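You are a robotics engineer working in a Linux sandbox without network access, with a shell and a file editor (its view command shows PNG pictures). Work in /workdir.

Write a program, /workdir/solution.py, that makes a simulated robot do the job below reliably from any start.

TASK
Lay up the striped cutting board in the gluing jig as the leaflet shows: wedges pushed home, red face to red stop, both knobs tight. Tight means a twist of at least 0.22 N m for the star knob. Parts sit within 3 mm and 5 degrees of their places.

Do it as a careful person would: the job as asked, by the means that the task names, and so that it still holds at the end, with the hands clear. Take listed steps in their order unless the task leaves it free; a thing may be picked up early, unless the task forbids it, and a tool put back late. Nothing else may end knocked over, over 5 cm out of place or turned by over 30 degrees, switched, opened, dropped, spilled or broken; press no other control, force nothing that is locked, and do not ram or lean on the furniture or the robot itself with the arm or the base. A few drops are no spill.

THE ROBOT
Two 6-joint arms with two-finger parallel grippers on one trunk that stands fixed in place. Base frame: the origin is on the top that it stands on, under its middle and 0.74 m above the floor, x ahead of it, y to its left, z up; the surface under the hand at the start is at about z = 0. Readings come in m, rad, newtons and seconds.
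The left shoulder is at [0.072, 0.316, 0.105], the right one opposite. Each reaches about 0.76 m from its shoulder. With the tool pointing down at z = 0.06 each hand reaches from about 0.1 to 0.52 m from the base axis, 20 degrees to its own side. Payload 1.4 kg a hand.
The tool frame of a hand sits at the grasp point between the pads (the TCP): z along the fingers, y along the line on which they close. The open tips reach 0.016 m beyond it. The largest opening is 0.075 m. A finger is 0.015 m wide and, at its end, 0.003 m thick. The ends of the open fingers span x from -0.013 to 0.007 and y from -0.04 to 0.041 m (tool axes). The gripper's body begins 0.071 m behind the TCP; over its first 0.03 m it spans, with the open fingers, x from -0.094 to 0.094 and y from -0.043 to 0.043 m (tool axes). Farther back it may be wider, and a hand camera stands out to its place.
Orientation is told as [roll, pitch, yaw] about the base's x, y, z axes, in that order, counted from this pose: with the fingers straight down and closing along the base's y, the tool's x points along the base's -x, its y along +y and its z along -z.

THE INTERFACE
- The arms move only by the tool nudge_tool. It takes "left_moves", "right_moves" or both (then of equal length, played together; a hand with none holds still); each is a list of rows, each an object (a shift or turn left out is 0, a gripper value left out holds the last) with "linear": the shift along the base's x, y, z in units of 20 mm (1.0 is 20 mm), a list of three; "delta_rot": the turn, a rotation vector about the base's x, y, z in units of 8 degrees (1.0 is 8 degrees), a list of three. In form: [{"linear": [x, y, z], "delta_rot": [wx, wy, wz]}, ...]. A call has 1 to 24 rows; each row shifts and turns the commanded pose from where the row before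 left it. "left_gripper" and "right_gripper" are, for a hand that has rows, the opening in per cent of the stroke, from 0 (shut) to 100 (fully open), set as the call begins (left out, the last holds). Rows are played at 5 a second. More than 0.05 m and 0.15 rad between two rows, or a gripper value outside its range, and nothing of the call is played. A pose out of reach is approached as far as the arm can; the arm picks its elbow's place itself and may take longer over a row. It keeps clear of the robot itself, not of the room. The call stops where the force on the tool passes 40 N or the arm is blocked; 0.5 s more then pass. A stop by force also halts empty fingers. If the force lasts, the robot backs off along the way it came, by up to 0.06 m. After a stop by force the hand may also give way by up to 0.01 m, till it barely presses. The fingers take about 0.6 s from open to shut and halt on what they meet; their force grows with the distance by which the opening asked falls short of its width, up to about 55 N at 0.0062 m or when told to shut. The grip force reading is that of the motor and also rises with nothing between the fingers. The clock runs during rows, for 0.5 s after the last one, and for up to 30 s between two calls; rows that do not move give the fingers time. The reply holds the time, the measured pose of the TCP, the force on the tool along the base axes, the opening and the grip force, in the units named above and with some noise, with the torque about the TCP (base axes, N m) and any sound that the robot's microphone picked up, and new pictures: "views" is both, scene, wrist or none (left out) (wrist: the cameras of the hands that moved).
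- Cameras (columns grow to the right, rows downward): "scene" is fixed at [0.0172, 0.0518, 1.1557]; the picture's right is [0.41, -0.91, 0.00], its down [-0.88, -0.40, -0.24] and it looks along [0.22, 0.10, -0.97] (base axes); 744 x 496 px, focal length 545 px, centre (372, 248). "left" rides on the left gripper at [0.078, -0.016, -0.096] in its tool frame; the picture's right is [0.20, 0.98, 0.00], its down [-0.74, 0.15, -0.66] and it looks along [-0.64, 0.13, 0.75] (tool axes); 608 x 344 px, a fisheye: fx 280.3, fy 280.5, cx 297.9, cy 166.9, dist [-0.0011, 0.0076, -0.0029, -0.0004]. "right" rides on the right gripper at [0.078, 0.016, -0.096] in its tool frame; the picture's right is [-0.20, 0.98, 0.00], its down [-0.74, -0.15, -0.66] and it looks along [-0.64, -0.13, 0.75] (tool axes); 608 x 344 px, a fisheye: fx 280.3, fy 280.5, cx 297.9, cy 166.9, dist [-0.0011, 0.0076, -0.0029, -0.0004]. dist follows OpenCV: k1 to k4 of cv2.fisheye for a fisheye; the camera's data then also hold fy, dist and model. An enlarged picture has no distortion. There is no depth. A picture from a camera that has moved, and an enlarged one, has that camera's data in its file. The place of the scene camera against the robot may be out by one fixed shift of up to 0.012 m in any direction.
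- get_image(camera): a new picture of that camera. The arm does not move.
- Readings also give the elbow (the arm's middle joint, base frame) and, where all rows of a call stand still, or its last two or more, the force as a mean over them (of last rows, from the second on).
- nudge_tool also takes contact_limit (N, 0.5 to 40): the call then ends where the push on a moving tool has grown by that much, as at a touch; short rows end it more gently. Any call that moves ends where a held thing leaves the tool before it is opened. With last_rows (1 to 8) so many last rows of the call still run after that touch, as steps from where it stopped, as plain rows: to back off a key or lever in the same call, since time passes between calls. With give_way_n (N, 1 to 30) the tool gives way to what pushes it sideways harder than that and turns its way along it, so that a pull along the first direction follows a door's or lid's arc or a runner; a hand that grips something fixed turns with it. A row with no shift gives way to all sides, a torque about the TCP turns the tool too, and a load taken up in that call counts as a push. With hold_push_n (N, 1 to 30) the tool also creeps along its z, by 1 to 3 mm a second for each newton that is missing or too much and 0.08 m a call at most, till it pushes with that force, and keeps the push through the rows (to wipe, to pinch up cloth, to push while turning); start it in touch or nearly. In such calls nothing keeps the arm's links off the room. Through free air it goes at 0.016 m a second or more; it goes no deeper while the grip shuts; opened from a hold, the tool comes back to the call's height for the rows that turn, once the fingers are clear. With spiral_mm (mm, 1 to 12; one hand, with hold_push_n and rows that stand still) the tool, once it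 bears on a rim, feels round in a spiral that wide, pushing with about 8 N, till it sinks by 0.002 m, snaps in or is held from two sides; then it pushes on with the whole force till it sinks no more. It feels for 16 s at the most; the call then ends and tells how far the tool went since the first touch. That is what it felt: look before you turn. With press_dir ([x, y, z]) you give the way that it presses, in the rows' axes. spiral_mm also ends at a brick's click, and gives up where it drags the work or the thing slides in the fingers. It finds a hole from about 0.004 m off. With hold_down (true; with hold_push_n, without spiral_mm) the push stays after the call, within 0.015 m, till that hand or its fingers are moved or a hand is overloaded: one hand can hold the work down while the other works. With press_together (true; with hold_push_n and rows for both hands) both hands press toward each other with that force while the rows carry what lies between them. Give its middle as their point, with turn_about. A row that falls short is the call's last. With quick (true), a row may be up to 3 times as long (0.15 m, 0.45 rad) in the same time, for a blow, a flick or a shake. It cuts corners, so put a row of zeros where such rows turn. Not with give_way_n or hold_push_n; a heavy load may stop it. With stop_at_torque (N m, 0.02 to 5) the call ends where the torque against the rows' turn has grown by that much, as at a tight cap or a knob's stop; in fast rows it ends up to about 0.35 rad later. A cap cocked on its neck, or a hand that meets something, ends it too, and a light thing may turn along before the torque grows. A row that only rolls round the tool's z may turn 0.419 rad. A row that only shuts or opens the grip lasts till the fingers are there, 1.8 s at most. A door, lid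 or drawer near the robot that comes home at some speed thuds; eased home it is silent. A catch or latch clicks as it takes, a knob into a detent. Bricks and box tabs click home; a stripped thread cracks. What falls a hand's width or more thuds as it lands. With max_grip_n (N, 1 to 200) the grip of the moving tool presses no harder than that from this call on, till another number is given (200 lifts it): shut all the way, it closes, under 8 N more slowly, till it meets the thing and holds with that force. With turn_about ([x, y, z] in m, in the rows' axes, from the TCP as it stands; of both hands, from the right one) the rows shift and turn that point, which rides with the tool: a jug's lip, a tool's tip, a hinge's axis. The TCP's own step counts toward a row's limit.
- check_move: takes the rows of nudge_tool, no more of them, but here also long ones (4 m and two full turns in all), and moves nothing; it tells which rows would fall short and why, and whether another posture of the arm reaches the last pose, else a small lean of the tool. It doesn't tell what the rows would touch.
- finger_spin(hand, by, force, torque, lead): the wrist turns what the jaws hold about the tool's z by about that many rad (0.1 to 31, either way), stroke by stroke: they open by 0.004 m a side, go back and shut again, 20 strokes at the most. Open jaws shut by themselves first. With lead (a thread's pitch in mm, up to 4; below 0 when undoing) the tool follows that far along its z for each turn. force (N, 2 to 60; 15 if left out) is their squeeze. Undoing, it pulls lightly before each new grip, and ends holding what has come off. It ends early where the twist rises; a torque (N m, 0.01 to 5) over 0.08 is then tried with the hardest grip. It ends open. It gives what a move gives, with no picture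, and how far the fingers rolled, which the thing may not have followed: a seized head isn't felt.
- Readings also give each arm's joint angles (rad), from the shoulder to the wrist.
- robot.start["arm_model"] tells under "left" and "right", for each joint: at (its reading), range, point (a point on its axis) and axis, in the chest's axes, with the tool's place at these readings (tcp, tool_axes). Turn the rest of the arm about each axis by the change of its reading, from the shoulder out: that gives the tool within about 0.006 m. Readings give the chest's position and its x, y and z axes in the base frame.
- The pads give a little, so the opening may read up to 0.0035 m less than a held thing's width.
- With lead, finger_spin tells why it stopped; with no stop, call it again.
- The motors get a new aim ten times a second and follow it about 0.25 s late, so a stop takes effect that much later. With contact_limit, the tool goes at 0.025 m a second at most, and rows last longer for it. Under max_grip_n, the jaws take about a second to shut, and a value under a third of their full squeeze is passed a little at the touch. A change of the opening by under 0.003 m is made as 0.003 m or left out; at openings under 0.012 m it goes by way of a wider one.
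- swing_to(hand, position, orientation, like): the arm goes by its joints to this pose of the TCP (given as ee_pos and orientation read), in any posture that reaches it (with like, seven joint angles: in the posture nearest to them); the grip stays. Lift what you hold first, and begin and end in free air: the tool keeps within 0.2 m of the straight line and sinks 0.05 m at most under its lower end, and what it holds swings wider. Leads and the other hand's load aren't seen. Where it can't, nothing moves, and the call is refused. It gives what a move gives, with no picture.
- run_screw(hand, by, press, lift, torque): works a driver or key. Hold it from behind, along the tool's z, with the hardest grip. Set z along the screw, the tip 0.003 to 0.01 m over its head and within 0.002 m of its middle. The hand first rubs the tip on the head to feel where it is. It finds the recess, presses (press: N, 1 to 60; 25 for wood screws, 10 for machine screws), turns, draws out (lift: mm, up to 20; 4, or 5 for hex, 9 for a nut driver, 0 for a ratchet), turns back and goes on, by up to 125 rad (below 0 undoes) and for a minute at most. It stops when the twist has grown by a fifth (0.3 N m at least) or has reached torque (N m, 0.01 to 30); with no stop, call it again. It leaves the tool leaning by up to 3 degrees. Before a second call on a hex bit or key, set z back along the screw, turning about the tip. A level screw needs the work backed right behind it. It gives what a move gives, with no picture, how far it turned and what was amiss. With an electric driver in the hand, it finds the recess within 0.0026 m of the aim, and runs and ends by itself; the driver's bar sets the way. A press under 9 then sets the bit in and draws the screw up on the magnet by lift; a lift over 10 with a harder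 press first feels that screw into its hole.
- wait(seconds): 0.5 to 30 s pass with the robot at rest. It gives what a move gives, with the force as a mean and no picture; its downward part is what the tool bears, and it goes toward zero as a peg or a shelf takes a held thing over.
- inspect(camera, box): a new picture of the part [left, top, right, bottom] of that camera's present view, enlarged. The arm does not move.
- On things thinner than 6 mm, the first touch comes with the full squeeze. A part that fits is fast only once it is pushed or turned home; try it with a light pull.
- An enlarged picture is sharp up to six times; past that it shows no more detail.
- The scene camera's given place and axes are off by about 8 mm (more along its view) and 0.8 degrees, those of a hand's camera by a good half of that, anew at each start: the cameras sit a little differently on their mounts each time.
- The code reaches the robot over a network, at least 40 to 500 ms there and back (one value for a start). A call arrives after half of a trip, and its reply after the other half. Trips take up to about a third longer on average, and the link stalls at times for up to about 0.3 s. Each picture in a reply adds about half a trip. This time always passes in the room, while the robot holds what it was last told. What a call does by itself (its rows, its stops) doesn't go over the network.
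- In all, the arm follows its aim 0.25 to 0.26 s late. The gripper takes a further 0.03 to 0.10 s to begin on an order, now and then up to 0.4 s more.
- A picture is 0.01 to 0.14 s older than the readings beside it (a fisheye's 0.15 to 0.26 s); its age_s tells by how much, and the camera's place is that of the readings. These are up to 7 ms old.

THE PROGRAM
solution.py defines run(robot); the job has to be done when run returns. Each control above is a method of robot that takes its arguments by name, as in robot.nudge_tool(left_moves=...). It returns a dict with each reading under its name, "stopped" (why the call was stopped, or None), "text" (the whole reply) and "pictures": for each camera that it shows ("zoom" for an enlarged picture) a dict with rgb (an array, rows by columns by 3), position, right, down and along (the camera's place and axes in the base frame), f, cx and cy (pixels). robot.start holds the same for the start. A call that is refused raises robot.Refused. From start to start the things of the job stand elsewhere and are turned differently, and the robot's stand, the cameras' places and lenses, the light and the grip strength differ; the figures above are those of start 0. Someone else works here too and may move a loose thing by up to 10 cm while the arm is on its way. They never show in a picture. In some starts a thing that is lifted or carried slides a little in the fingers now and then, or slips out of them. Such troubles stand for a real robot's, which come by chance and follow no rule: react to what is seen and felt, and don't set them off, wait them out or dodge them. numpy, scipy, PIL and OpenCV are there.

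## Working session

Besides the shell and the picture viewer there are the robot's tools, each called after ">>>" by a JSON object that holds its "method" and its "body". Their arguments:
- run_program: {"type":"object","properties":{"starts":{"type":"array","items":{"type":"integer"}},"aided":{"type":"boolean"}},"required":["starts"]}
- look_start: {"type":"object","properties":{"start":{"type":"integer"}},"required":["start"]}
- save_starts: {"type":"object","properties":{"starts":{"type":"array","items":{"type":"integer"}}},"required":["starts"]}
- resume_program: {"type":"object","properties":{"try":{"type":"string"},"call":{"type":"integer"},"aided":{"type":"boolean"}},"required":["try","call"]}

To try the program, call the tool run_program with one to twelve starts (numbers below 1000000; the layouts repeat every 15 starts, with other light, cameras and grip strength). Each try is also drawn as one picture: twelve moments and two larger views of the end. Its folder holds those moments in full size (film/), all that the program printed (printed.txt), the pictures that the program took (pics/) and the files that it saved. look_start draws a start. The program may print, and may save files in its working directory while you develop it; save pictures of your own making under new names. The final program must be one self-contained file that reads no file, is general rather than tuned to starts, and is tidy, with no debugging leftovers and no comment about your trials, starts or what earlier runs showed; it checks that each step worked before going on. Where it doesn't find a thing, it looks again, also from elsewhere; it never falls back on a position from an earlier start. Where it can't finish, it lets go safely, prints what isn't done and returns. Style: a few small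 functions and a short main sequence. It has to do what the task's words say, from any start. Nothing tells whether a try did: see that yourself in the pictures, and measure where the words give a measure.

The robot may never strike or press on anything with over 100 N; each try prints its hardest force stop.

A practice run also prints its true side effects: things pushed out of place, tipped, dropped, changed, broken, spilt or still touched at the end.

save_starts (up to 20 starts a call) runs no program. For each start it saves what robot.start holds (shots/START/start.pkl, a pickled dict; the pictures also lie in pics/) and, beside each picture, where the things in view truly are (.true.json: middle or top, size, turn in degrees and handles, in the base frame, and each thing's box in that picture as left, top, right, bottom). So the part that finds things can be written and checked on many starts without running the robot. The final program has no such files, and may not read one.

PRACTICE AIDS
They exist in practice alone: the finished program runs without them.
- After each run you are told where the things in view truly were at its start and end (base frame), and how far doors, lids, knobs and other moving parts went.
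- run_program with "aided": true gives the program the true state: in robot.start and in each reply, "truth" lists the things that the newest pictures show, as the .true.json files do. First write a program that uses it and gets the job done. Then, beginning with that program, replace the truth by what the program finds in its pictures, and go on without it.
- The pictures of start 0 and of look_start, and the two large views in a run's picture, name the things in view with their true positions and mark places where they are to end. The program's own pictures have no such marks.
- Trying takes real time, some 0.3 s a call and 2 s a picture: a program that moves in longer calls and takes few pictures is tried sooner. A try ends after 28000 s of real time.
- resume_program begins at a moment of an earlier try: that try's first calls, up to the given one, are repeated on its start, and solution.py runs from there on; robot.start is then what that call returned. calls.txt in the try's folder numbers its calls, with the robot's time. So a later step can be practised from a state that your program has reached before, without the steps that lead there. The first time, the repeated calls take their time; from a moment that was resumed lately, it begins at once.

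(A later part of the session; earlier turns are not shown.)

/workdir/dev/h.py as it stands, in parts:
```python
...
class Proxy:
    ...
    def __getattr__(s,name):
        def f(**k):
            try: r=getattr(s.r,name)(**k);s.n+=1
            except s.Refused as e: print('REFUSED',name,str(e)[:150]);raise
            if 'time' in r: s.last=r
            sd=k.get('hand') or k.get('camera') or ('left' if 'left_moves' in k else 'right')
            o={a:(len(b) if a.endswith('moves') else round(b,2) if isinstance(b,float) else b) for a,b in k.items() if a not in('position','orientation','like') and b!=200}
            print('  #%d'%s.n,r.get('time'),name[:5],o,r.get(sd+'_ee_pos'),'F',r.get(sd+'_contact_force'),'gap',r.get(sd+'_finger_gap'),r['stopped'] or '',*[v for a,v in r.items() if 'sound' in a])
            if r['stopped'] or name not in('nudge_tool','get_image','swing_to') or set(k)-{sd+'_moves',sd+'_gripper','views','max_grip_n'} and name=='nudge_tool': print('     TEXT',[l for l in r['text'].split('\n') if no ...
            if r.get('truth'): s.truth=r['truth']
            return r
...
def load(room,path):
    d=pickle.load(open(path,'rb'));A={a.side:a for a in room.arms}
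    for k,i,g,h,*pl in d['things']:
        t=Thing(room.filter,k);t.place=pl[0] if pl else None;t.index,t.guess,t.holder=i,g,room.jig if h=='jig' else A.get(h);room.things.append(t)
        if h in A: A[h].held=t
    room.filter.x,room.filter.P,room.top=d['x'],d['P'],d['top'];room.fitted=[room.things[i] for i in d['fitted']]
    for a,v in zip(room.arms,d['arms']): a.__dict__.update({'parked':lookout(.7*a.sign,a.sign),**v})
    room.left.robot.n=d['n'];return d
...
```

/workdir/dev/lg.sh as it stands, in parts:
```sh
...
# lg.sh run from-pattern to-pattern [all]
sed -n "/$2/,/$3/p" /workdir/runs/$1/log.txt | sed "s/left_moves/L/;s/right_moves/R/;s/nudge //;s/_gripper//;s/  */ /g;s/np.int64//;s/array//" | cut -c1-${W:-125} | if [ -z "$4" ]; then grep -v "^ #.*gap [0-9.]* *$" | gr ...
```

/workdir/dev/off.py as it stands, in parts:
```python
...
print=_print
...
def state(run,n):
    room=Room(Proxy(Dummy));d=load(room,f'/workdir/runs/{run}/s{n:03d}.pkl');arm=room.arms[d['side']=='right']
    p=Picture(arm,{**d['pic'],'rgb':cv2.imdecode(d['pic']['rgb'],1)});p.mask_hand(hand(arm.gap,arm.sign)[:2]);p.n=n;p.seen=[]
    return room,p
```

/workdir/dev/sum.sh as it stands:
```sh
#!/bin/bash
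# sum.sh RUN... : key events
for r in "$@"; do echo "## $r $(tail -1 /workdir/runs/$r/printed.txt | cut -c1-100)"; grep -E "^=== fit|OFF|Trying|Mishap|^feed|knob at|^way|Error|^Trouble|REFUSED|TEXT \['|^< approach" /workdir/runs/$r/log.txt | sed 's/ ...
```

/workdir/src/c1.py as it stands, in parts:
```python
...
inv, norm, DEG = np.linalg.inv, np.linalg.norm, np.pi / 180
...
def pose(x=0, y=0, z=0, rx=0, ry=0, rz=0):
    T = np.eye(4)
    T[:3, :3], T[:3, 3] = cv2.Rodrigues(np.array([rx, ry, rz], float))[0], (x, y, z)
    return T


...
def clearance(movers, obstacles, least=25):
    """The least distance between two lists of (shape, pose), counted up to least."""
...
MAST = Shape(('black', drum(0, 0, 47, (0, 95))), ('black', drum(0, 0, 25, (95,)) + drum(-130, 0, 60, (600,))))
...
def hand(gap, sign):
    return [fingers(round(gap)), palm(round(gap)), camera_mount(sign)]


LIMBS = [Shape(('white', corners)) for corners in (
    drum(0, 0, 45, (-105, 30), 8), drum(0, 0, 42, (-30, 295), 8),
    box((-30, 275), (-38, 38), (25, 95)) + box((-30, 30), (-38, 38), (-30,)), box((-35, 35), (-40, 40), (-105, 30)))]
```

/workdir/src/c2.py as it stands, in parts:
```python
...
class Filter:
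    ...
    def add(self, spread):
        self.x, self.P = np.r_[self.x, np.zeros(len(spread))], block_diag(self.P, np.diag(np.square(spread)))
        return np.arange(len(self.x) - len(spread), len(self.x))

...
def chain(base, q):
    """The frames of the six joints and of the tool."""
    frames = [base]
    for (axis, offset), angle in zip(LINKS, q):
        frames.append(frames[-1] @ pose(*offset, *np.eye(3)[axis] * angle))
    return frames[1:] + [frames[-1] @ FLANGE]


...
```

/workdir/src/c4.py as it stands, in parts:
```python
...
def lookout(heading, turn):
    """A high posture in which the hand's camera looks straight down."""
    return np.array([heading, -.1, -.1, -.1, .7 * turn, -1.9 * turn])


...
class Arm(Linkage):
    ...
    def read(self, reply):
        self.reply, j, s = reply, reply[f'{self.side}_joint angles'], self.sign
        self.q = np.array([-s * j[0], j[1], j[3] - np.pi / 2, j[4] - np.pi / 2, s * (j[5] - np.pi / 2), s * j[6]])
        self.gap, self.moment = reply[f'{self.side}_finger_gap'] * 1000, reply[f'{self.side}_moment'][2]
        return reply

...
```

```bash
cd /workdir && cat src/c2.py
```

```text
# ---------------------------------------------------------------- what is known

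class Filter:
    """An iterated Kalman filter whose state grows as unknowns are added."""

    def __init__(self):
        self.x, self.P = np.zeros(0), np.zeros((0, 0))

    def add(self, spread):
        self.x, self.P = np.r_[self.x, np.zeros(len(spread))], block_diag(self.P, np.diag(np.square(spread)))
        return np.arange(len(self.x) - len(spread), len(self.x))

    def renew(self, index, spread, keep=0.):
        """Forget what is known of these unknowns, but for the share to keep."""
        self.x[index] *= keep
        self.P[index] *= keep
        self.P[:, index] *= keep
        self.P[index, index] += (1 - keep ** 2) * np.square(spread)

    def slope(self, function, index):
        value = function()
        H = np.zeros((len(value), len(self.x)))
        for i in index:
            self.x[i] += 1e-3
            H[:, i] = (function() - value) / 1e-3
            self.x[i] -= 1e-3
        return value, H

    def update(self, misfit, index):
        """Take in that misfit() is zero, give or take one; tells how surprising that is."""
        before = self.x.copy()
        for _ in range(2):
            value, H = self.slope(misfit, index)
            news, weight = value + H @ (before - self.x), inv(H @ self.P @ H.T + np.eye(len(value)))
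            gain = self.P @ H.T @ weight
            self.x = before - gain @ news
        self.P = self.P - gain @ H @ self.P
        self.P = (self.P + self.P.T) / 2
        return np.sqrt(news @ weight @ news)


class Thing:
    """Something whose pose is estimated: in the room, or in the frame of the arm or the jig that holds it."""

    def __init__(self, filter_, kind, shape=None):
        self.filter, self.kind, self.shape = filter_, kind, shape or SHAPES[kind]
        self.index, self.guess, self.holder, self.place, self.tried = filter_.add(np.zeros(6)), None, None, None, []

    def put(self, T, spread, holder=None):
        self.guess, self.holder = T, holder
        self.filter.renew(self.index, spread)

    def remember(self):
        """A function that takes back all that is learnt from now on."""
        saved = self.filter.x.copy(), self.filter.P.copy(), self.guess, self.holder

        def forget():
            self.filter.x, self.filter.P, self.guess, self.holder = saved
        return forget

    @property
    def local(self):
        return self.guess @ pose(*self.filter.x[self.index])

    @property
    def T(self):
        return self.holder.T @ self.local if self.holder else self.local

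    @property
    def middle(self):
        return apply(self.T, self.shape.middle)


# ---------------------------------------------------------------- the arms' build

LINKS = [(2, (0, 0, 0)), (1, (20, 0, 0)), (1, (0, 0, 264)), (1, (245, 0, 60)), (0, (0, 0, -74)), (2, (0, 0, 0))]
DOWN = pose(ry=np.pi)
FLANGE = pose(-44, 0, -166.3) @ DOWN
LOWEST = np.array([-2.58, -1.53, -.96, -3.106, -1.535, -2.059])
HIGHEST = np.array([2.58, 2.05, 1.483, -.035, 1.535, 2.059])
SAG = np.array([0, .01, .02, .13, .13, 0])


def chain(base, q):
    """The frames of the six joints and of the tool."""
    frames = [base]
    for (axis, offset), angle in zip(LINKS, q):
        frames.append(frames[-1] @ pose(*offset, *np.eye(3)[axis] * angle))
    return frames[1:] + [frames[-1] @ FLANGE]


def joints(base, T):
    """The joint angles that put the tool at T, or None."""
    W = inv(base) @ T @ inv(FLANGE)
    heading = np.arctan2(W[1, 3], W[0, 3])
    W = pose(rz=-heading) @ W
    pitch, roll, yaw = np.arctan2(W[0, 2], W[2, 2]), -np.arcsin(W[1, 2].clip(-1, 1)), np.arctan2(W[1, 0], W[1, 1])
    r, z = W[0, 3] - 20 + 74 * np.sin(pitch), W[2, 3] + 74 * np.cos(pitch)
    upper, fore = 264, np.hypot(245, 60)
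    cosine = (r * r + z * z - upper ** 2 - fore ** 2) / (2 * upper * fore)
    if abs(cosine) > 1:
        return None
    bend = np.arccos(cosine)
    shoulder = np.arctan2(r, z) - np.arctan2(fore * np.sin(bend), upper + fore * cosine)
    elbow = bend - np.arctan2(245, 60)
    return np.array([heading, shoulder, elbow, pitch - shoulder - elbow, roll, yaw])


class Linkage:
    """An arm's geometry, with the estimated errors of its joint readings, its base and its camera's mount."""
    SLACK = np.full(6, .0025)

    def __init__(self, filter_, side):
        self.filter, self.side, self.sign = filter_, side, 1 if side == 'left' else -1
        self.base, self.q, self.slack_at = pose(60, 300 * self.sign, 105), None, np.zeros(6)
        along, right = unit(np.array([-.6431, .1332 * self.sign, .7541])), unit(np.array([.2028 * self.sign, .9792, 0]))
        self.mount = pose(78.2, -16.2 * self.sign, -96)
        self.mount[:3, :3] = np.c_[right, np.cross(along, right), along]
        self.offset, self.slack = filter_.add([.01, .015, .045, .045, .03, .04]), filter_.add(self.SLACK)
        self.sag, self.foot = filter_.add([0, .02, .04, .05, .07, 0]), filter_.add([12, 8, 6, .008, .018, .005])
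        self.seat = filter_.add([7, 7, 7, .006, .006, .006])
        self.index = np.r_[self.offset, self.slack, self.sag, self.foot, self.seat]

    def loosen(self, q):
        """The errors that no model covers hold only near the posture in which they were seen."""
        self.filter.renew(self.slack, self.SLACK, np.exp(-norm(q - self.slack_at) / .6))
        self.slack_at = q

    def error(self, q):
        """What has to be added to the joint readings q."""
        x, frames = self.filter.x, np.array(chain(self.base, q))
        axes = np.array([frame[:3, axis] for frame, (axis, _) in zip(frames, LINKS)])
        lever = (apply(frames[-1], np.array([-40, 0, -100])) - frames[:-1, :3, 3]) / 1000
        return x[self.offset] + x[self.slack] + (SAG + x[self.sag]) * (axes[:, 1] * lever[:, 0] - axes[:, 0] * lever[:, 1])

    def frames(self, q=None):
        q = self.q if q is None else q
        return chain(self.base @ pose(*self.filter.x[self.foot]), q + self.error(q))

    def tool(self, q=None):
        return self.frames(q)[-1]

    T = property(tool)

    def lens(self):
        """The camera's pose in the tool's frame."""
        return self.mount @ pose(*self.filter.x[self.seat])

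    def solve(self, T, margin=.03):
        """The joint readings at which the tool is truly at T, or None if that is not within the limits."""
        true = joints(self.base @ pose(*self.filter.x[self.foot]), T)
        if true is None or (true < LOWEST - .15).any() or (true > HIGHEST + .15).any():
            return None
        q = true - self.error(true - self.filter.x[self.offset])
        return q if (q > LOWEST + margin).all() and (q < HIGHEST - margin).all() else None


# ---------------------------------------------------------------- seeing

# log(red / green), log(green / blue) and the range of log(green), each counted from the bench top's
COLOURS = {'cherry': (.49, .47, -.9, 0), 'maple': (.09, .21, -.3, .65), 'walnut': (.22, .19, -1.4, -.25),
           'padauk': (.86, .15, -1.5, -.4), 'oak': (.24, .41, -.8, .25), 'beech': (.3, .4, -.8, .35),
           'pine': (.16, .24, -.2, .5), 'red': (.98, .11, -1.3, -.3), 'white': (.03, .05, .35, .8),
           'black': (.03, .04, -2.5, -.38), 'brass': (.14, .5, -1, .5), 'orange': (.56, .76, -.5, .2),
           'hole': (.35, .6, -2.5, -.45)}


class Picture:
    """A hand camera's picture, with the arm's readings at that moment."""

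    def __init__(self, arm, data):
        self.arm, self.q, self.gap = arm, arm.q, round(arm.gap, 1)
        self.rgb = cv2.GaussianBlur(data['rgb'].astype(np.float32), (0, 0), .7)
        self.focal, self.centre = (float(data['f']), float(data['fy'])), (float(data['cx']), float(data['cy']))
        self.bend = [float(k) for k in data['dist']]
        self.mask_hand(hand(self.gap, arm.sign)[:2])

    def camera(self):
        return self.arm.tool(self.q) @ self.arm.lens()

    def view(self, thing):
        """The thing's pose as the camera sees it."""
        return inv(self.arm.lens()) @ thing.local if thing.holder is self.arm else inv(self.camera()) @ thing.T

    def unknowns(self, thing):
        """The filter's unknowns on which the view of a thing depends."""
        return np.unique(np.r_[self.arm.index, thing.index, (thing.holder or thing).index])

    def project(self, points):
        x, y, z = np.moveaxis(points, -1, 0)
        r = np.sqrt(x * x + y * y) + 1e-9
        angle = np.minimum(np.arctan2(r, z), 1.6)
        (k1, k2, k3, k4), a = self.bend, angle * angle
        scale = angle * (1 + a * (k1 + a * (k2 + a * (k3 + a * k4)))) / r
        return np.stack([x * scale * self.focal[0] + self.centre[0], y * scale * self.focal[1] + self.centre[1]], -1)

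    def mask_hand(self, shapes):
        self.clear = np.zeros(self.rgb.shape[:2], np.uint8)
        cv2.circle(self.clear, np.int32(self.centre), int(self.focal[0] * 1.09), 1, -1)
        for hull in (hull for shape in shapes for hull in shape.hulls):
            ends = apply(inv(self.arm.lens()), hull.points[hull.simplices[:, :2]])
            pixels = self.project(np.linspace(ends[:, 0], ends[:, 1], 5).reshape(-1, 3))
            cv2.fillConvexPoly(self.clear, cv2.convexHull(pixels.round().astype(np.int32)), 0)
        self.clear = cv2.erode(self.clear, np.ones((7, 7)), borderValue=0)

    def at(self, image, pixels):
        u, v = np.moveaxis(pixels + .5, -1, 0).astype(int)
        return image[v.clip(0, image.shape[0] - 1), u.clip(0, image.shape[1] - 1)]

    def tints(self):
        """The pixels' colours, counted from the bench top's, which is a lighter grey than the fingers."""
        red, green, blue = cv2.split(np.log(self.rgb + 4))
        tints = np.dstack([red - green, green - blue, green])
        on_fingers = self.project(apply(inv(self.arm.lens()), fingers(round(self.gap)).skin[0]))
        bench = np.median(self.at(tints, on_fingers), axis=0) + (-.04, -.03, .95)
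        greys = tints[(self.clear > 0) & (abs(tints - bench) < (.08, .08, .35)).all(2)]
        tints -= np.median(np.r_[greys, np.tile(bench, (3000, 1))], axis=0)
        tints[self.rgb[..., 2] > 250] = COLOURS['white'][:3]
        return tints

    @functools.lru_cache(40)
    def likeness(self, colour, blur=0):
        """How much each pixel looks like this colour, from 0 to 1; or the most within so many pixels."""
        if blur:
            return cv2.dilate(self.likeness(colour), np.ones((2 * blur + 1, 2 * blur + 1)))
        (a, b, darkest, lightest), (x, y, light), off = COLOURS[colour], cv2.split(self.tints), 0
        if colour == 'black':  # counted from the bench top close by, which may lie in a shadow
            greys = self.clear * (abs(self.tints - (0, 0, -.1)) < (.08, .08, .35)).all(2) * 1.
            light = light - gaussian_filter(light * greys, 20) / (gaussian_filter(greys, 20) + .1)
        red, green, blue = np.moveaxis((self.rgb < 250) | (self.rgb[..., 2:] > 250), -1, 0)
        for miss, if_below, if_above in (((x - a) / (.05 + .2 * a), red, green), ((y - b) / (.06 + .17 * b), green, blue),
                                         ((light - light.clip(darkest, lightest)) / .12, green, True)):
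            off = off + miss * miss * np.where(miss < 0, if_below, if_above)  # a burnt-out channel may be any brighter
        return np.where(self.clear, 1 / (1 + off * off), .4).astype(np.float32)

    @functools.lru_cache(40)
    def lines(self, blur):
        """Each pixel's edge as a complex number: its strength, up to 1, and twice its direction."""
        down, right = np.gradient(self.rgb, axis=(0, 1)) / (self.rgb.mean(2, keepdims=True) + 40)
        lines = ((down - 1j * right) ** 2).sum(2)
        return gaussian_filter(self.clear * lines / (abs(lines) + .002), blur) * np.sqrt(1 + blur * blur / 2)

    def viewer(self, trials):
        """Functions that tell, for each of a thing's trial poses, its points' pixels and how they face the camera."""
        views = (inv(self.camera()) @ trials).astype(np.float32)
        eyes = -np.einsum('kji,kj->ki', views[:, :3, :3], views[:, :3, 3])
        return (lambda points: self.project(points.astype(np.float32) @ views[:, :3, :3].transpose(0, 2, 1) + views[:, None, :3, 3]),
                lambda points, normals: (eyes @ normals.T - (points * normals).sum(1)) / norm(eyes, axis=1)[:, None])

    def paint_scores(self, shape, trials, count):
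        """For each pose: how well the faces have their colours, and the pixels just outside do not."""
        (pixels, facing), (spots, normals, colours), (rim, _, n1, n2, solid, _, _) = self.viewer(trials), shape.skin, shape.edges
        score, names = 1, [name for name in dict.fromkeys(shape.colours) if name in COLOURS]
        for name in names:
            odds = (colours == name) * np.where(normals @ trials[:, 2, :3].mean(0) > -.9, 1, .01)
            i = RANDOM.choice(len(spots), count, p=odds / odds.sum())
            j = RANDOM.choice(np.flatnonzero(shape.colours[solid] == name), count)
            inner = facing(spots[i], normals[i]).clip(0)
            outer = (facing(rim[j], n1[j]) > 0) != (facing(rim[j], n2[j]) > 0)
            own = (self.at(self.likeness(name), pixels(spots[i])) * inner).sum(1) / (inner.sum(1) + 1e-6)
            own[inner.mean(1) < .01] = .7
            beside = pixels(rim[j] + (3 + np.ptp(rim) / 100) * (n1[j] + n2[j]))
            spill = (self.at(self.likeness(name), beside) * (.4 + .6 * self.at(self.clear, beside)) * outer).sum(1) / (outer.sum(1) + 1)
            score = score * ((own - spill).clip(0) + .02) ** ((2 if name == names[0] else 1) / (len(names) + 1))
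        return score

    def edge_scores(self, shape, trials, count, blur):
        """For each pose: how well the edges that should show lie on edges of the picture."""
        pixels, facing = self.viewer(trials)
        j = RANDOM.choice(len(shape.edges[0]), count)
        places, along, n1, n2 = [column[j] for column in shape.edges[:4]]
        first, second, here = facing(places, n1), facing(places, n2), pixels(places)
        weight = (first * second < 0) + .6 * (np.minimum(first, second) > .1) * ((n1 * n2).sum(1) < .7)
        direction = (unit(pixels(places + along) - here) @ (1, 1j)) ** 2
        support = (self.at(self.lines(blur), here) * direction.conj()).real * weight
        one_sided = 0 if shape.long else .7 * abs((support * direction).sum(1))
        return (support.sum(1) - one_sided) / (weight.sum(1) + 1)

    def shows(self, points, view, blockers):
        """Which of these points of a thing lie in the picture with nothing before them."""
        shown = self.at(self.clear, self.project(apply(view, points))) > 0
        for shape, its_view, margin in blockers:
            shown[shown] = ~shape.hides(inv(its_view)[:3, 3], apply(inv(its_view) @ view, points[shown]), margin)
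        return shown

    def outline(self, shape, view, blockers):
        """The edge points that should show: their places, directions and weights, and which lie on a rim."""
        places, along, n1, n2, _, number, count = shape.edges
        eye = inv(view)[:3, 3]
        rays, scale = unit(eye - places), self.focal[0] / norm(eye - places, axis=1)
        first, second = [(rays * n).sum(1) * scale for n in (n1, n2)]
        rim, crease = first * second < 0, (np.minimum(first, second) > .2) & ((n1 * n2).sum(1) < .7)
        i = np.flatnonzero((rim | crease) & (count % np.ceil(2.5 / scale) == 0))
        i = i[self.shows(places[i], view, [(shape, view, .3), *blockers])]
        return places[i], along[i], 1 / np.sqrt(1 + np.bincount(number[i])[number[i]] / 4), rim[i]

    def profiles(self, places, along, view, reach, worth=None):
        """How strong an edge is across each point, and how a small move of the thing shifts that point."""
        pixels = self.project(apply(view, places))
        tangent = unit(self.project(apply(view, places + along * .01)) - pixels)
        normal = tangent @ [[0, 1], [-1, 0]]
        moves = [pose(*row) for row in np.eye(6) * 1e-4]
        slope = np.array([((self.project(apply(view @ M, places)) - pixels) * normal).sum(1) for M in moves]).T / 1e-4
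        line = pixels[:, None] + np.arange(-reach - .5, reach + .6, .5)[:, None] * normal[:, None]
        colour = sum(cv2.remap(self.rgb, (line + s * tangent[:, None]).astype(np.float32), None, cv2.INTER_LINEAR)
                     for s in (-1.5, 0, 1.5)) / 3
        change = norm(colour[:, 2:] - colour[:, :-2], axis=2) / (colour.mean((1, 2))[:, None] + 40)
        return change * self.at(self.clear if worth is None else worth, line[:, 1:-1]), slope

    def coarse_fit(self, shape, places, along, view, spread):
        """The move of the thing, within its spread, that lays the most of its outline on edges of its colours."""
        slope = self.profiles(places, along, view, 1)[1]
        reach = int(np.clip(3 * np.sqrt(((slope @ spread) * slope).sum(1)).max(), 4, 50))
        own = np.max([self.likeness(name, 2) for name in set(shape.colours) & set(COLOURS)], axis=0)
        change = self.profiles(places, along, view, reach, self.clear * (.1 + .9 * own))[0]
        change, root = change / (change + .08), np.linalg.cholesky(spread + 1e-10 * np.eye(6))
        trials = RANDOM.normal(size=(1000, 6))
        for blur in np.geomspace(reach / 3, 1, 7):
            smooth = cv2.GaussianBlur(change, (0, 1), blur) - cv2.GaussianBlur(change, (0, 1), 3 * blur + 3)
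            columns = (2 * (trials @ (slope @ root).T + reach) + .5).astype(int).clip(0, 4 * reach)
            scores = smooth[np.arange(len(places)), columns].mean(1) - .002 * (trials ** 2).sum(1)
            best = trials[np.argsort(-scores)[:40]]
            trials = RANDOM.multivariate_normal(best.mean(0), 1.5 * np.cov(best.T) + 1e-4 * np.eye(6), 1000)
            trials[:40] = best
        return root @ best[0]

    def slide(self, shape, view, spread, blockers):
        """The shift of a long part along its length that puts its ends where its edges and its colour end."""
        spine = np.array(box(np.arange(-270, 270), (0,), shape.high[2:]))
        pixels, lengths = self.project(apply(view, spine)), spine[:, 0]
        shown, chroma = self.shows(spine, view, blockers), self.at(self.tints, pixels)[:, :2]
        own = np.median(chroma[shown & (abs(lengths) < 90)], axis=0) if (shown & (abs(lengths) < 90)).any() else 0
        alike = (1 / (1 + (norm(chroma - own, axis=1) / .11) ** 4) - .5) * shown * norm(np.gradient(pixels, axis=0), axis=1)

        def score(shift):
            places, along, _, rim = self.outline(shape, view @ pose(shift), blockers)
            change = self.profiles(places, along, view @ pose(shift), 1)[0].max(1) if len(places) else np.zeros(0)
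            edges = ((change / (change + .05) - .5) * np.where(rim, 1, .4)).sum()
            return edges + .4 * alike[abs(lengths - shift) < shape.high[0]].sum() - (shift / spread) ** 2 / 2
        rough = max(np.arange(-1, 1, 6 / min(3 * spread, 150)) * min(3 * spread, 150), key=score)
        return max(rough + np.arange(-12, 12, 1.2), key=score)

    def fit(self, shape, expected, spread, blockers):
        """Fit the outline: the view found, equations for a further move, and the share of the rim that shows."""
        view, rows, lengthwise = expected, None, spread[0, 0] ** .5 * shape.long
        narrow = np.diag([3 / max(lengthwise, 3), 1, 1, 1, 1, 1])
        for turn, reach in enumerate((None, 3, 2, 3, 2, 2)):
            if turn == 3 and lengthwise > 3:
                view = view @ pose(self.slide(shape, view, lengthwise, blockers))
            places, along, weight, rim = self.outline(shape, view, blockers)
            if rim.sum() < 8:
                return view, rows, None
            if reach is None:
                view = view @ pose(*self.coarse_fit(shape, places, along, view, narrow @ spread @ narrow))
                continue
            change, slope = self.profiles(places, along, view, reach)
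            left, middle, right = change[:, :-2], change[:, 1:-1], change[:, 2:]
            offsets = np.arange(-reach + .5, reach, .5)
            peaks = middle * (middle >= left) * (middle > right)
            pick = np.arange(len(places)), (peaks * np.exp(-(offsets / reach) ** 2)).argmax(1)
            shift = offsets[pick[1]] + (left - right)[pick] / np.minimum((left - 2 * middle + right)[pick], -1e-6) / 4
            weight, step = weight * (peaks[pick] > .03) / .5, np.zeros(6)
            prior = inv(spread + 1e-10 * np.eye(6))
            for _ in range(4):
                robust = weight / np.sqrt(1 + ((shift - slope @ step) / (reach * .3)) ** 2) ** 1.5
                rows = np.c_[slope, shift] * robust[:, None]
                step = np.linalg.solve(rows[:, :6].T @ rows[:, :6] + prior,
                                       rows[:, :6].T @ rows[:, 6] - prior @ twist(inv(expected) @ view))
            view = view @ pose(*step)
            rows[:, 6] -= rows[:, :6] @ step
        return view, np.linalg.qr(rows, mode='r')[:6], ((abs(shift - slope @ step) < 1) & (weight > 0))[rim].mean()

    def measure(self, thing, others=(), least=.55):
        """Learn from a thing's edges where it and the camera are; False if it isn't there, None if it is hidden."""
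        self.arm.loosen(self.q)
        filter_, index, expected = thing.filter, self.unknowns(thing), self.view(thing)
        H = filter_.slope(lambda: twist(inv(expected) @ self.view(thing)), index)[1]
        blockers = [(other.shape, self.view(other), -.5 if thing.kind == 'jig' else .7) for other in others if other is not thing]
        view, rows, self.share = self.fit(thing.shape, expected, H @ filter_.P @ H.T, blockers)
        if self.share is None or self.share < least:
            return None if self.share is None else False
        filter_.update(lambda: rows[:, :6] @ twist(inv(view) @ self.view(thing)) - rows[:, 6], index)
        return True


def unblocked(shape, frames, others):
    """Which of these frames at a shape's middle keep its core out of the other (shape, pose)."""
    core = np.array([frames[:, :3, 3] + x * frames[:, :3, 0] for x in ((-105, -55, 0, 55, 105) if shape.long else (0,))])
    free = np.ones(core.shape[:2], bool)
    for other, T in others:
        points = apply(inv(T), core)
        near = free & ((points > other.low - 4) & (points < other.high + 4)).all(2)
        free[near] = other.distances(points[near]).min(1) > 4
    return free.all(0)


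def search(picture, shape, trials, others):
    """Two poses, with their scores, in which an upright shape best explains the colours; each grows out of one of
    the trials, which are frames at the shape's middle."""
    def best(frames, samples, number):
        scores = unblocked(shape, frames, others) * picture.paint_scores(shape, frames @ pose(*-shape.middle), samples)
        order = np.argsort(-scores)[:number]
        return frames[order], scores[order]

    found, scale = [], np.array([1, 1, 0, 0, 0, 2 / norm((shape.high - shape.low)[:2])])
    trials = best(best(trials, 12, 2000)[0], 60, 400)[0]
    while len(trials) and len(found) < 2:
        frames = trials[:1]
        for spread in np.geomspace(9, 1.3, 4):
            moves = poses(RANDOM.normal(size=(120, 6)) * spread * scale)
            frames, scores = best(frames[RANDOM.integers(len(frames), size=120)] @ moves, 150, 6)
        T = frames[0] @ pose(*np.mean([twist(inv(frames[0]) @ F) for F in frames], axis=0)) @ pose(*-shape.middle)
        found.append((scores[0], T))
        trials = trials[1:][shape.distances(apply(inv(T), trials[1:, :3, 3])).min(1) > 12]
    return found


def climb(pictures, shape, frames, others):
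    """Like search, for a part that may lie anyhow among the others: many trials climb toward poses whose colours and
    edges suit all the pictures, and the weakest drop out."""
    def score(frames, count, blur):
        trials = frames @ pose(*-shape.middle)
        scores = [picture.paint_scores(shape, trials, count) * (.15 + picture.edge_scores(shape, trials, 3 * count, blur)).clip(0)
                  for picture in pictures]
        return unblocked(shape, frames, others) * np.mean(scores, axis=0)

    extent = shape.high - shape.low
    scale = np.r_[1, 1, 1, 2.5 / np.sqrt(extent @ extent - extent ** 2)]
    scores = np.concatenate([score(batch, 16, 5) for batch in np.array_split(frames, 10)])
    for spread, number in np.geomspace((6, 400), (.7, 24), 28):
        order = np.argsort(-scores)[:2500]
        places, turns = frames[order, :3, 3], frames[order, :3, :3].reshape(-1, 9)
        near = np.tril(cdist(places, places) < shape.size / 2)
        crowding = near.sum(1) ** .1 * (near & (cdist(turns, turns) < .9)).sum(1) ** .3
        frames = frames[order[np.argsort(-scores[order] / crowding)[:int(number)]]]
        moves = RANDOM.normal(size=(len(frames), 20, 6)) * spread * scale
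        scores = score(frames.repeat(20, 0) @ poses(moves.reshape(-1, 6)), int(24 + 60 / spread), round(spread))
        frames = frames @ poses(np.take_along_axis(moves, np.argsort(-scores.reshape(-1, 20))[:, :4, None], 1).mean(1))
        scores = score(frames, 200, round(spread))
    return list(zip(scores, frames @ pose(*-shape.middle)))
```

```bash
cd /workdir && W=170 dev/sum.sh 037_start120 037_start122 037_start124 | head -90
```

```text
## 037_start120 fitted 0 calls 326 cpu 151
=== fit maple
 1.2 ('cost 0.1', 'left', ([22., 0., 27., 0., 0., 0.]), np.int64(46))
 1.1 ('cost 25.5', 'left', ([-60. , -13.5 , 15. , 90.01, -0. , -0. ]), np.int64(58))
Mishap: a finger has landed on something at the maple.
 1.8 ('cost 29.7', 'right', ([-60. , -13.32, 16.91, 79.01, -0. , -0. ]), np.int64(58))
 1.5 ('cost 0.3', 'left', ([22., 0., 27., 0., 0., 0.]), np.int64(46))
OFF FETCHED ('true', [0.306, 0.061, 0.181], -1.0, 136)
=== fit caul
 1.6 ('cost 0.3', 'left', ([-57., 0., 23., 0., 0., 0.]), np.int64(50))
 1.1 ('cost 0.4', 'left', ([-57., 0., 23., 0., 0., 0.]), np.int64(60))
Mishap: a finger has landed on something at the caul.
 1.7 ('cost 4.7', 'left', ([-58.74, 0. , 22.85, 0. , -10. , 0. ]), np.int64(60))
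Mishap: a finger has landed on something at the caul.
 1.8 ('cost 9.1', 'left', ([-55.26, 1.88, 22.67, -10.97, 9.97, -0.96]), np.int64(50))
Mishap: a finger has landed on something at the caul.
## 037_start122 fitted 0 calls 468 cpu 250
=== fit caul
 1.9 ('cost 26.6', 'right', ([ 0., 0., 23., 0., 0., 0.]), np.int64(60))
 1.4 ('cost 26.2', 'right', ([-60. , -10. , 12.5 , 90.01, -0. , -0. ]), np.int64(53))
 2.2 ('cost 25.7', 'left', ([25., 0., 23., 0., 0., 0.]), np.int64(60))
 1.3 ('cost 25.8', 'left', ([-60. , -10. , 12.5 , 90.01, -0. , -0. ]), np.int64(53))
Mishap: a finger has landed on something at the caul.
REFUSED swing_to it found no way there; nothing moved
 1.4 ('cost 26.2', 'left', ([-60. , -10. , 12.5 , 90.01, -0. , -0. ]), np.int64(43))
 1.5 ('cost 26.7', 'right', ([25., 0., 23., 0., 0., 0.]), np.int64(60))
 1.6 ('cost 1.7', 'left', ([-58.74, 0. , 22.85, 0. , -10. , 0. ]), np.int64(60))
Mishap: a finger has landed on something at the caul.
 1.6 ('cost 4.7', 'left', ([-58.74, 0. , 22.85, 0. , -10. , 0. ]), np.int64(60))
 1.4 ('cost 1.6', 'left', ([-58.74, 0. , 22.85, 0. , -10. , 0. ]), np.int64(60))
Mishap: a finger has landed on something at the caul.
=== fit maple
 1.2 ('cost 0.2', 'left', ([22., 0., 27., 0., 0., 0.]), np.int64(46))
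 1.6 ('cost 25.2', 'left', ([-60. , -13.5 , 15. , 90.01, -0. , -0. ]), np.int64(58))
 2.8 ('cost 26.3', 'right', ([22., 0., 27., 0., 0., 0.]), np.int64(46))
 1.7 ('cost 0.1', 'left', ([22., 0., 27., 0., 0., 0.]), np.int64(46))
OFF FETCHED ('true', [0.163, 0.071, 0.094], -73.0, 180)
## 037_start124 fitted 0 calls 311 cpu 159
=== fit cherry
 1.0 ('cost 0.4', 'left', ([22., 0., 27., 0., 0., 0.]), np.int64(56))
 1.2 ('cost 25.2', 'left', ([-60. , -11. , 15. , 90.01, -0. , -0. ]), np.int64(58))
 1.5 ('cost 26.3', 'right', ([ 0., 0., 27., 0., 0., 0.]), np.int64(56))
 1.8 ('cost 0.7', 'left', ([22., 0., 27., 0., 0., 0.]), np.int64(56))
OFF FETCHED ('true', [0.087, -0.093, 0.091], -174.0, 180)
=== fit padauk
Mishap: the padauk is gone.
 1.2 ('cost 3.1', 'left', ([22., 0., 27., 0., 0., 0.]), np.int64(42))
Mishap: the padauk is gone.
 0.7 ('cost 25.3', 'left', ([-60. , -14.5 , 15. , 90.01, -0. , -0. ]), np.int64(58))
 1.6 ('cost 26.3', 'right', ([ 0., 0., 27., 0., 0., 0.]), np.int64(42))
 1.8 ('cost 0.1', 'left', ([22., 0., 27., 0., 0., 0.]), np.int64(42))
OFF FETCHED ('true', [0.163, 0.051, 0.11], -81.0, 172)
REFUSED nudge_tool row 6 steps farther than a row can; nothing moved
Mishap: a move was refused: row 6 steps farther than a row can; nothing moved.
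```

```bash
cd /workdir && for r in 037_start120 037_start122; do echo "## $r"; grep -n -B9 "Mishap: a finger" runs/$r/log.txt | sed "s/left_moves/L/;s/right_moves/R/;s/nudge //;s/_gripper//;s/  */ /g" | cut -c1-160 | head -44; done
```

```text
## 037_start120
436- #99 261.5 {'L': 3} [0.0624, -0.176, 0.0763] F [-0.2, -0.4, 0.5] gap 0.058 
437- #100 262.5 {'L': 3} [0.0625, -0.176, 0.0762] F [0.2, 0.0, 0.5] gap 0.058 
438- #101 263.5 {'L': 3} [0.0625, -0.176, 0.0762] F [-1.1, -0.5, 1.5] gap 0.058 
439- #102 264.5 {'L': 3} [0.0625, -0.176, 0.0761] F [-0.2, 0.2, 2.1] gap 0.058 
440- #103 265.5 {'L': 3} [0.0625, -0.1759, 0.0761] F [-0.3, 0.5, 1.8] gap 0.058 
441- #104 266.5 {'L': 3} [0.0626, -0.1759, 0.0761] F [0.6, -0.7, 0.3] gap 0.058 
442- settled 13 [ -0.28 -2.51 -14.2 1.66 -1. 0.14]
443- #105 267.6 {'L': 6} [0.0626, -0.1759, 0.076] F [-0.3, 0.5, 0.5] gap 0.058 
444- miss [-0.23 -1.12 38.15] [-1.9 -0.47 -0.13] dq [-0.05 -2.25 -4.81 5.05 0.29 -0.05]
445:Mishap: a finger has landed on something at the maple.
--
913- #222 574.5 {'L': 3} [0.0612, -0.1904, 0.0828] F [-0.4, 9.2, -1.6] gap 0.0594 
914- #223 575.5 {'L': 3} [0.0612, -0.1904, 0.0828] F [-1.1, 8.3, -1.4] gap 0.0594 
915- #224 576.6 {'L': 3} [0.0612, -0.1904, 0.0828] F [-1.3, 8.8, -0.9] gap 0.0594 
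916- #225 577.5 {'L': 3} [0.0612, -0.1904, 0.0828] F [-1.7, 8.8, -1.0] gap 0.0594 
917- #226 578.5 {'L': 3} [0.0612, -0.1904, 0.0828] F [-0.1, 8.4, -0.9] gap 0.0594 
918- #227 579.6 {'L': 3} [0.0612, -0.1904, 0.0828] F [-1.1, 8.1, -1.3] gap 0.0594 
919- settled 13 [ 0.3 -5.95 -20.83 2.2 -0.89 0.11]
920- #228 580.6 {'L': 7} [0.0612, -0.1904, 0.0828] F [-0.3, 8.4, 0.0] gap 0.0594 
921- miss [-1.27 -0.7 45.11] [-2.33 0.47 -0.05] dq [ 0.19 -2.28 -6.04 6. -0.72 -0.13]
922:Mishap: a finger has landed on something at the caul.
--
1091- #266 671.3 {'L': 3} [0.0874, -0.183, 0.0789] F [0.4, -0.2, -0.7] gap 0.0594 
1092- #267 672.4 {'L': 3} [0.0874, -0.1831, 0.079] F [0.1, -0.7, -0.9] gap 0.0594 
1093- #268 673.4 {'L': 3} [0.0873, -0.1831, 0.0791] F [0.1, -0.8, -0.7] gap 0.0594 
1094- #269 674.4 {'L': 3} [0.0871, -0.1832, 0.0792] F [1.1, -1.1, 0.1] gap 0.0594 
1095- #270 675.4 {'L': 3} [0.087, -0.1833, 0.0793] F [-0.1, -0.2, -0.3] gap 0.0594 
1096- #271 676.5 {'L': 3} [0.0869, -0.1833, 0.0793] F [0.3, -0.2, -1.2] gap 0.0594 
1097- settled 13 [-20.22 20.06 -13.77 -0.05 -1.09 1.2 ]
1098- #272 678.9 {'L': 8} [0.0913, -0.1331, 0.0765] F [-1.3, -7.7, 1.4] gap 0.0594 
1099- miss [28.89 56.78 41.55] [ 6.64 -1.68 -1.24] dq [ 3.27 -8.5 5.94 8.6 1.86 -4.79]
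1100:Mishap: a finger has landed on something at the caul.
--
1268- #310 771.8 {'L': 3} [0.0636, -0.1899, 0.0793] F [1.3, 1.1, 2.9] gap 0.0504 
1269- #311 772.8 {'L': 3} [0.0635, -0.1899, 0.0794] F [1.5, 1.2, 2.7] gap 0.0504 
1270- #312 773.9 {'L': 3} [0.0635, -0.1899, 0.0794] F [1.5, 0.9, 3.2] gap 0.0504 
1271- #313 774.9 {'L': 3} [0.0635, -0.1899, 0.0794] F [1.2, 0.9, 2.2] gap 0.0504 
1272- #314 776.0 {'L': 3} [0.0635, -0.1899, 0.0794] F [1.5, 0.2, 2.5] gap 0.0504 
1273- #315 777.0 {'L': 3} [0.0635, -0.1899, 0.0794] F [1.0, 0.7, 3.2] gap 0.0504 
1274- settled 13 [ 1.37 -5.72 -18.4 2.11 -1.88 0.79]
1275- #316 778.3 {'L': 8} [0.0639, -0.1913, 0.0795] F [3.2, -6.3, 5.4] gap 0.0504 
1276- miss [ 0.95 -3.5 42.88] [-5.34 -0.92 -0.37] dq [ 0.13 -5.91 0.82 -0.34 0. -0.4 ]
1277:Mishap: a finger has landed on something at the caul.
## 037_start122
656- #148 409.1 {'L': 3} [0.0545, -0.1806, 0.0834] F [-0.8, -1.4, 2.3] gap 0.0525 
657- #149 410.1 {'L': 3} [0.0545, -0.1803, 0.0836] F [-0.1, -0.8, 2.5] gap 0.0525 
658- #150 411.1 {'L': 3} [0.0545, -0.1803, 0.0835] F [0.1, -1.3, 2.0] gap 0.0525 
659- #151 412.1 {'L': 3} [0.0545, -0.1802, 0.0834] F [-0.2, -1.6, 2.6] gap 0.0525 
660- #152 413.0 {'L': 3} [0.0546, -0.1802, 0.0833] F [-0.2, -1.4, 1.8] gap 0.0525 
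661- #153 414.0 {'L': 3} [0.0546, -0.1801, 0.0831] F [-0.4, -0.9, 2.6] gap 0.0525 
662- settled 13 [ -1.44 0.06 -23.85 1.99 1.03 -0.05]
663- #154 415.4 {'L': 9} [0.056, -0.196, 0.1246] F [0.1, -0.5, 1.5] gap 0.0525 
664- miss [ 1.5 -15.64 88.89] [-6.74 0.85 -0.2 ] dq [ 0.66 0.28 -20.44 13.36 -1.41 -0.69]
665:Mishap: a finger has landed on something at the caul.
--
1077- #251 651.5 {'L': 3} [0.1016, -0.1645, 0.066] F [-0.6, 0.7, 1.3] gap 0.0595 
1078- #252 652.5 {'L': 3} [0.1016, -0.1644, 0.0659] F [0.1, 0.7, 1.5] gap 0.0595 
1079- #253 653.4 {'L': 3} [0.1017, -0.1644, 0.0657] F [0.5, 1.1, 1.4] gap 0.0595 
1080- #254 654.4 {'L': 3} [0.1017, -0.1643, 0.0656] F [-0.6, 0.9, 2.4] gap 0.0595 
1081- #255 655.3 {'L': 3} [0.1018, -0.1643, 0.0655] F [-0.1, 1.1, 1.4] gap 0.0595 
1082- #256 656.3 {'L': 3} [0.1019, -0.1642, 0.0653] F [-0.5, 2.2, 1.6] gap 0.0595 
1083- settled 13 [-0.87 0.36 -9.91 0.75 -0.46 -0.11]
1084- #257 658.3 {'L': 6} [0.099, -0.1458, 0.0479] F [0.8, -4.4, 2.6] gap 0.0595 
1085- miss [-2.61 18.92 17.67] [ 3.16 0.51 -0.01] dq [ 0.03 -1.87 -0.61 5.74 -0.18 -0.07]
1086:Mishap: a finger has landed on something at the caul.
--
1452- #340 859.5 {'L': 3} [0.1074, -0.1674, 0.0675] F [-0.7, 0.4, 1.1] gap 0.0595 
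1453- #341 860.5 {'L': 3} [0.1074, -0.1674, 0.0674] F [0.3, -0.5, 0.8] gap 0.0595 
1454- #342 861.4 {'L': 3} [0.1075, -0.1674, 0.0674] F [0.6, 0.0, 0.2] gap 0.0595 
1455- #343 862.5 {'L': 3} [0.1075, -0.1674, 0.0674] F [-0.6, -1.3, 0.5] gap 0.0595 
1456- #344 863.5 {'L': 3} [0.1075, -0.1674, 0.0674] F [0.2, -0.8, -0.2] gap 0.0595 
1457- #345 864.5 {'L': 3} [0.1075, -0.1674, 0.0673] F [0.2, -0.4, 0.6] gap 0.0595 
1458- settled 13 [ -1.58 1.81 -12.16 0.15 -0.39 -0.1 ]
1459- #346 866.6 {'L': 7} [0.1086, -0.1748, 0.1031] F [-0.8, 7.4, -2.2] gap 0.0595 
1460- miss [ 0.85 -6.56 71.89] [-2.52 -0.29 0.02] dq [ 0.16 0.46 -17.21 14.12 -0.01 -0.09]
1461:Mishap: a finger has landed on something at the caul.
```

```bash
cd /workdir && cat dev/off.py && grep -n "" runs/037_start120/calls.txt | sed -n 92,108p | cut -c1-220
```

```text
# offline access to a saved look: room,pic=state('016_start0',246)
import glob,os,pickle,json,sys
os.makedirs('/tmp/off',exist_ok=True);os.chdir('/tmp/off')
exec(''.join(open(f).read() for f in sorted(glob.glob(os.environ.get('SRC','/workdir/src')+'/c[1-9].py')))+open('/workdir/dev/h.py').read())
print=_print
class Dummy:
    start=pickle.load(open('/workdir/shots/0/start.pkl','rb'));Refused=Exception
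def state(run,n):
    room=Room(Proxy(Dummy));d=load(room,f'/workdir/runs/{run}/s{n:03d}.pkl');arm=room.arms[d['side']=='right']
    p=Picture(arm,{**d['pic'],'rgb':cv2.imdecode(d['pic']['rgb'],1)});p.mask_hand(hand(arm.gap,arm.sign)[:2]);p.n=n;p.seen=[]
    return room,p
92:92 253.4 s nudge_tool
93:93 254.8 s nudge_tool
94:94 256.2 s nudge_tool
95:95 257.3 s nudge_tool
96:96 258.3 s nudge_tool
97:97 259.4 s nudge_tool
98:98 260.4 s nudge_tool
99:99 261.5 s nudge_tool
100:100 262.5 s nudge_tool
101:101 263.5 s nudge_tool
102:102 264.5 s nudge_tool
103:103 265.5 s nudge_tool
104:104 266.5 s nudge_tool
105:105 267.6 s nudge_tool
106:106 268.7 s swing_to
107:107 270.6 s nudge_tool
108:108 273.8 s nudge_tool
```

```bash
cd /workdir && cat > dev/stuck.py <<'E'
exec(open('/workdir/dev/off.py').read())
for run,n in (('037_start120',104),('037_start120',227),('037_start120',271),('037_start120',315),('037_start122',153),('037_start122',256),('037_start122',345)):
    C=pickle.load(open(f'/workdir/runs/{run}/cmd.pkl','rb'));c=[c for c in C if c[0]==n][0]
    m=max(int(f[-7:-4]) for f in glob.glob(f'/workdir/runs/{run}/s[0-9]*.pkl') if int(f[-7:-4])<n)
    room,pic=state(run,m);a=room.left;q=c[4];F=chain(a.base,q)
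    body=list(zip(LIMBS,F))+[(s,F[-1]) for s in hand(60,1)]
    o=room.right.body(room.right.q)
    print(run,n,'q',q/DEG,'aim',c[3][-1]/DEG)
    print('   elbow',F[2][:3,3],'wrist',F[3][:3,3],F[4][:3,3],'tcp',F[-1][:3,3],'x',F[-1][:3,0], 'right q',room.right.q/DEG)
    print('   mast',[round(clearance([b],[(MAST,pose())],200)) for b in body],'rbase',[round(clearance([b],o[:1],200)) for b in body],'rupper',[round(clearance([b],o[1:2],200)) for b in body])
E
OMP_NUM_THREADS=1 python3 dev/stuck.py
```

```text
037_start120 104 q [-84.8   44.92 -36.6  -17.12  -0.5   62.51] aim [-82.58  57.28 -38.02 -16.34  -1.66  60.36]
   elbow [ 78.72  94.44 291.94] wrist [ 101.48 -155.63  315.86] [ 102.51 -166.91  242.73] tcp [  62.67 -175.88   75.62] x [-0.92  0.38 -0.06] right q [-39.99  -6.02  -5.49  -5.49 -39.72 108.52]
   mast [200, 66, 47, 92, 62, 71, 75] rbase [200, 200, 136, 77, 34, 29, 76] rupper [200, 200, 53, 52, 41, 38, 85]
037_start120 227 q [-84.51  48.3  -43.71 -16.72  -4.23  49.68] aim [-84.28  63.63 -31.73 -25.21   5.57  47.13]
   elbow [ 80.77  83.88 280.62] wrist [ 104.59 -164.    320.8 ] [ 106.07 -179.47  248.45] tcp [  61.19 -190.28   82.74] x [-0.82  0.57 -0.08] right q [-39.99  -5.5   -6.18  -5.37 -39.72 108.8 ]
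   mast [200, 63, 48, 94, 78, 104, 57] rbase [200, 200, 137, 80, 15, 15, 78] rupper [200, 200, 50, 37, 16, 14, 71]
037_start120 271 q [-85.77  45.78 -39.81 -18.49   8.32  48.82] aim [-100.62   59.08  -49.88  -26.52    1.18   64.31]
   elbow [ 75.42  91.37 289.12] wrist [  93.85 -157.86  323.31] [  95.03 -173.86  251.07] tcp [  86.98 -182.92   79.48] x [-0.79  0.56 -0.25] right q [-40.11  -6.02  -5.72  -5.2  -39.72 109.09]
   mast [200, 61, 44, 86, 104, 111, 55] rbase [200, 200, 141, 83, 23, 23, 77] rupper [200, 200, 54, 42, 27, 26, 78]
037_start120 315 q [-80.9   52.2  -47.6  -14.08 -15.4   44.81] aim [-83.69  65.8  -59.17  -2.29 -10.83  45.34]
   elbow [ 96.15  74.29 266.82] wrist [ 135.52 -171.6   307.  ] [ 137.45 -183.65  234.01] tcp [  63.42 -189.71   78.85] x [-0.79  0.61  0.07] right q [-39.88  -5.67  -5.72  -5.6  -40.   108.92]
   mast [200, 75, 60, 116, 77, 107, 63] rbase [200, 200, 124, 67, 18, 14, 83] rupper [200, 200, 48, 36, 21, 16, 75]
037_start122 153 q [-84.63  47.33 -41.99  -9.33  -2.11  86.92] aim [-91.44  63.11 -31.6  -22.47  11.66  93.55]
   elbow [ 80.05  86.84 283.95] wrist [ 103.42 -161.58  320.88] [ 103.9  -166.71  247.06] tcp [  54.95 -180.43   82.72] x [-1.   -0.04  0.03] right q [-39.71  -5.79  -5.49  -5.78 -40.12 108.58]
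   mast [200, 64, 48, 100, 84, 79, 121] rbase [200, 200, 140, 83, 23, 22, 62] rupper [200, 200, 48, 54, 36, 35, 67]
037_start122 256 q [-83.02  43.6  -32.82 -20.61   5.8   46.98] aim [-82.8   56.3  -31.5  -27.49   8.56  48.28]
   elbow [ 84.55  99.43 296.17] wrist [ 115.15 -150.6   309.28] [ 116.69 -163.15  236.36] tcp [ 101.5  -164.23   65.02] x [-0.8   0.57 -0.19] right q [-40.28  -6.42  -5.2   -5.89 -39.49 108.98]
   mast [200, 76, 55, 94, 113, 109, 47] rbase [200, 200, 133, 74, 38, 38, 85] rupper [200, 200, 49, 47, 42, 42, 93]
037_start122 345 q [-82.68  45.49 -36.6  -19.41   5.11  37.41] aim [-83.49  49.31 -22.87 -33.57   5.85  38.67]
   elbow [ 86.54  93.42 290.06] wrist [ 118.58 -155.86  311.47] [ 120.3  -169.26  238.71] tcp [ 108.11 -167.11   67.14] x [-0.7   0.69 -0.2 ] right q [-40.11  -5.21  -6.52  -5.49 -39.89 108.98]
   mast [200, 74, 56, 99, 128, 122, 40] rbase [200, 200, 135, 76, 33, 32, 85] rupper [200, 200, 48, 42, 34, 32, 85]
```

```bash
cd /workdir && cat > dev/stuck2.py <<'E'
exec(open('/workdir/dev/off.py').read())
rows=[]
for f in sorted(glob.glob('/workdir/runs/03[1-7]*/cmd.pkl')):
    for c in pickle.load(open(f,'rb')):
        n,side,q0,aims,q=c[:5];s=1 if side=='left' else -1
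        if q[0]*s>-55*DEG: continue
        F=chain(pose(60,300*s,105),q);body=list(zip(LIMBS,F))
        o=list(zip(LIMBS,chain(pose(60,-300*s,105),lookout(-.7*s,-s))))
        rows.append((f.split('/')[-2],n,side,abs(aims[-1]-q).max()/DEG,clearance(body[1:2],[(MAST,pose())],150),clearance(body[2:],[(MAST,pose())],150),clearance(body[2:],o[1:2],150),q[0]/DEG))
good=[r for r in rows if r[3]<2.5];bad=[r for r in rows if r[3]>5]
print(len(good),len(bad))
for k in (4,5,6):
    print('closest good by',k)
    for r in sorted(good,key=lambda r:r[k])[:6]: print('  ',r[:3],np.array(r[3:]).round())
seen=set()
for r in bad:
    if (r[0],r[1]//30) not in seen: seen.add((r[0],r[1]//30));print('bad',r[:3],np.array(r[3:]).round())
E
OMP_NUM_THREADS=1 python3 dev/stuck2.py
```

```text
772 140
closest good by 4
   ('037_start122', 111, 'left') [  1.  46.  21.  59. -92.]
   ('035_start52', 571, 'right') [ 1. 53.  9. 87. 95.]
   ('035_start52', 573, 'right') [ 2. 54. 28. 49. 89.]
   ('035_start52', 578, 'right') [ 2. 54. 27. 49. 89.]
   ('035_start52', 576, 'right') [ 1. 54. 26. 49. 89.]
   ('035_start52', 577, 'right') [ 2. 54. 26. 49. 89.]
closest good by 5
   ('035_start52', 571, 'right') [ 1. 53.  9. 87. 95.]
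   ('037_start122', 111, 'left') [  1.  46.  21.  59. -92.]
   ('037_start124', 140, 'left') [  1.  83.  24.  92. -90.]
   ('035_start52', 576, 'right') [ 1. 54. 26. 49. 89.]
   ('035_start52', 577, 'right') [ 2. 54. 26. 49. 89.]
   ('035_start52', 578, 'right') [ 2. 54. 27. 49. 89.]
closest good by 6
   ('037_start120', 303, 'left') [  1.  75.  61.  36. -81.]
   ('037_start122', 321, 'left') [  2.  70.  52.  42. -83.]
   ('031_start25', 114, 'left') [  1.  87.  70.  42. -78.]
   ('037_start122', 439, 'right') [ 1. 77. 61. 42. 81.]
   ('031_start25', 109, 'left') [  1.  86.  70.  42. -78.]
   ('031_start25', 111, 'left') [  1.  87.  71.  42. -78.]
bad ('034_start34', 231, 'left') [  6. 150. 106. 150. -62.]
bad ('034_start39', 281, 'left') [  9. 150.  87. 150. -72.]
bad ('035_start49', 94, 'left') [  6. 150. 108. 150. -61.]
bad ('035_start49', 127, 'left') [  5. 150. 110. 150. -61.]
bad ('035_start49', 157, 'left') [  6. 150. 110. 150. -61.]
bad ('035_start49', 187, 'left') [  5. 150. 110. 150. -61.]
bad ('035_start49', 216, 'left') [  5. 150. 110. 150. -61.]
bad ('035_start49', 246, 'left') [  5. 150. 110. 150. -61.]
bad ('035_start49', 275, 'left') [  5. 150. 110. 150. -61.]
bad ('035_start49', 304, 'left') [  6. 150. 109. 150. -61.]
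bad ('035_start52', 583, 'right') [ 6. 54. 27. 48. 89.]
bad ('035_start52', 613, 'left') [  6. 148.  65. 150. -79.]
bad ('035_start52', 641, 'left') [  7. 146.  65. 150. -82.]
bad ('035_start52', 677, 'left') [  7. 146.  65. 150. -82.]
bad ('035_start52', 714, 'left') [  7. 146.  65. 150. -81.]
bad ('035_start52', 740, 'left') [  7. 146.  66. 150. -82.]
bad ('037_start120', 97, 'left') [  5.  66.  47.  50. -85.]
bad ('037_start120', 187, 'left') [ 10. 143.  82. 131. -68.]
bad ('037_start120', 217, 'left') [  5.  63.  48.  35. -85.]
bad ('037_start120', 261, 'left') [  6.  61.  44.  40. -86.]
bad ('037_start120', 270, 'left') [ 14.  61.  44.  40. -86.]
bad ('037_start120', 307, 'left') [  6.  76.  61.  37. -81.]
bad ('037_start122', 113, 'left') [  8.  41.  19.  55. -92.]
bad ('037_start122', 143, 'left') [  6.  63.  48.  48. -85.]
bad ('037_start122', 150, 'left') [ 13.  63.  48.  48. -85.]
bad ('037_start122', 249, 'left') [  6.  76.  56.  49. -83.]
bad ('037_start122', 301, 'left') [  6.  75.  54.  51. -83.]
bad ('037_start122', 336, 'left') [  5.  74.  55.  42. -83.]
```

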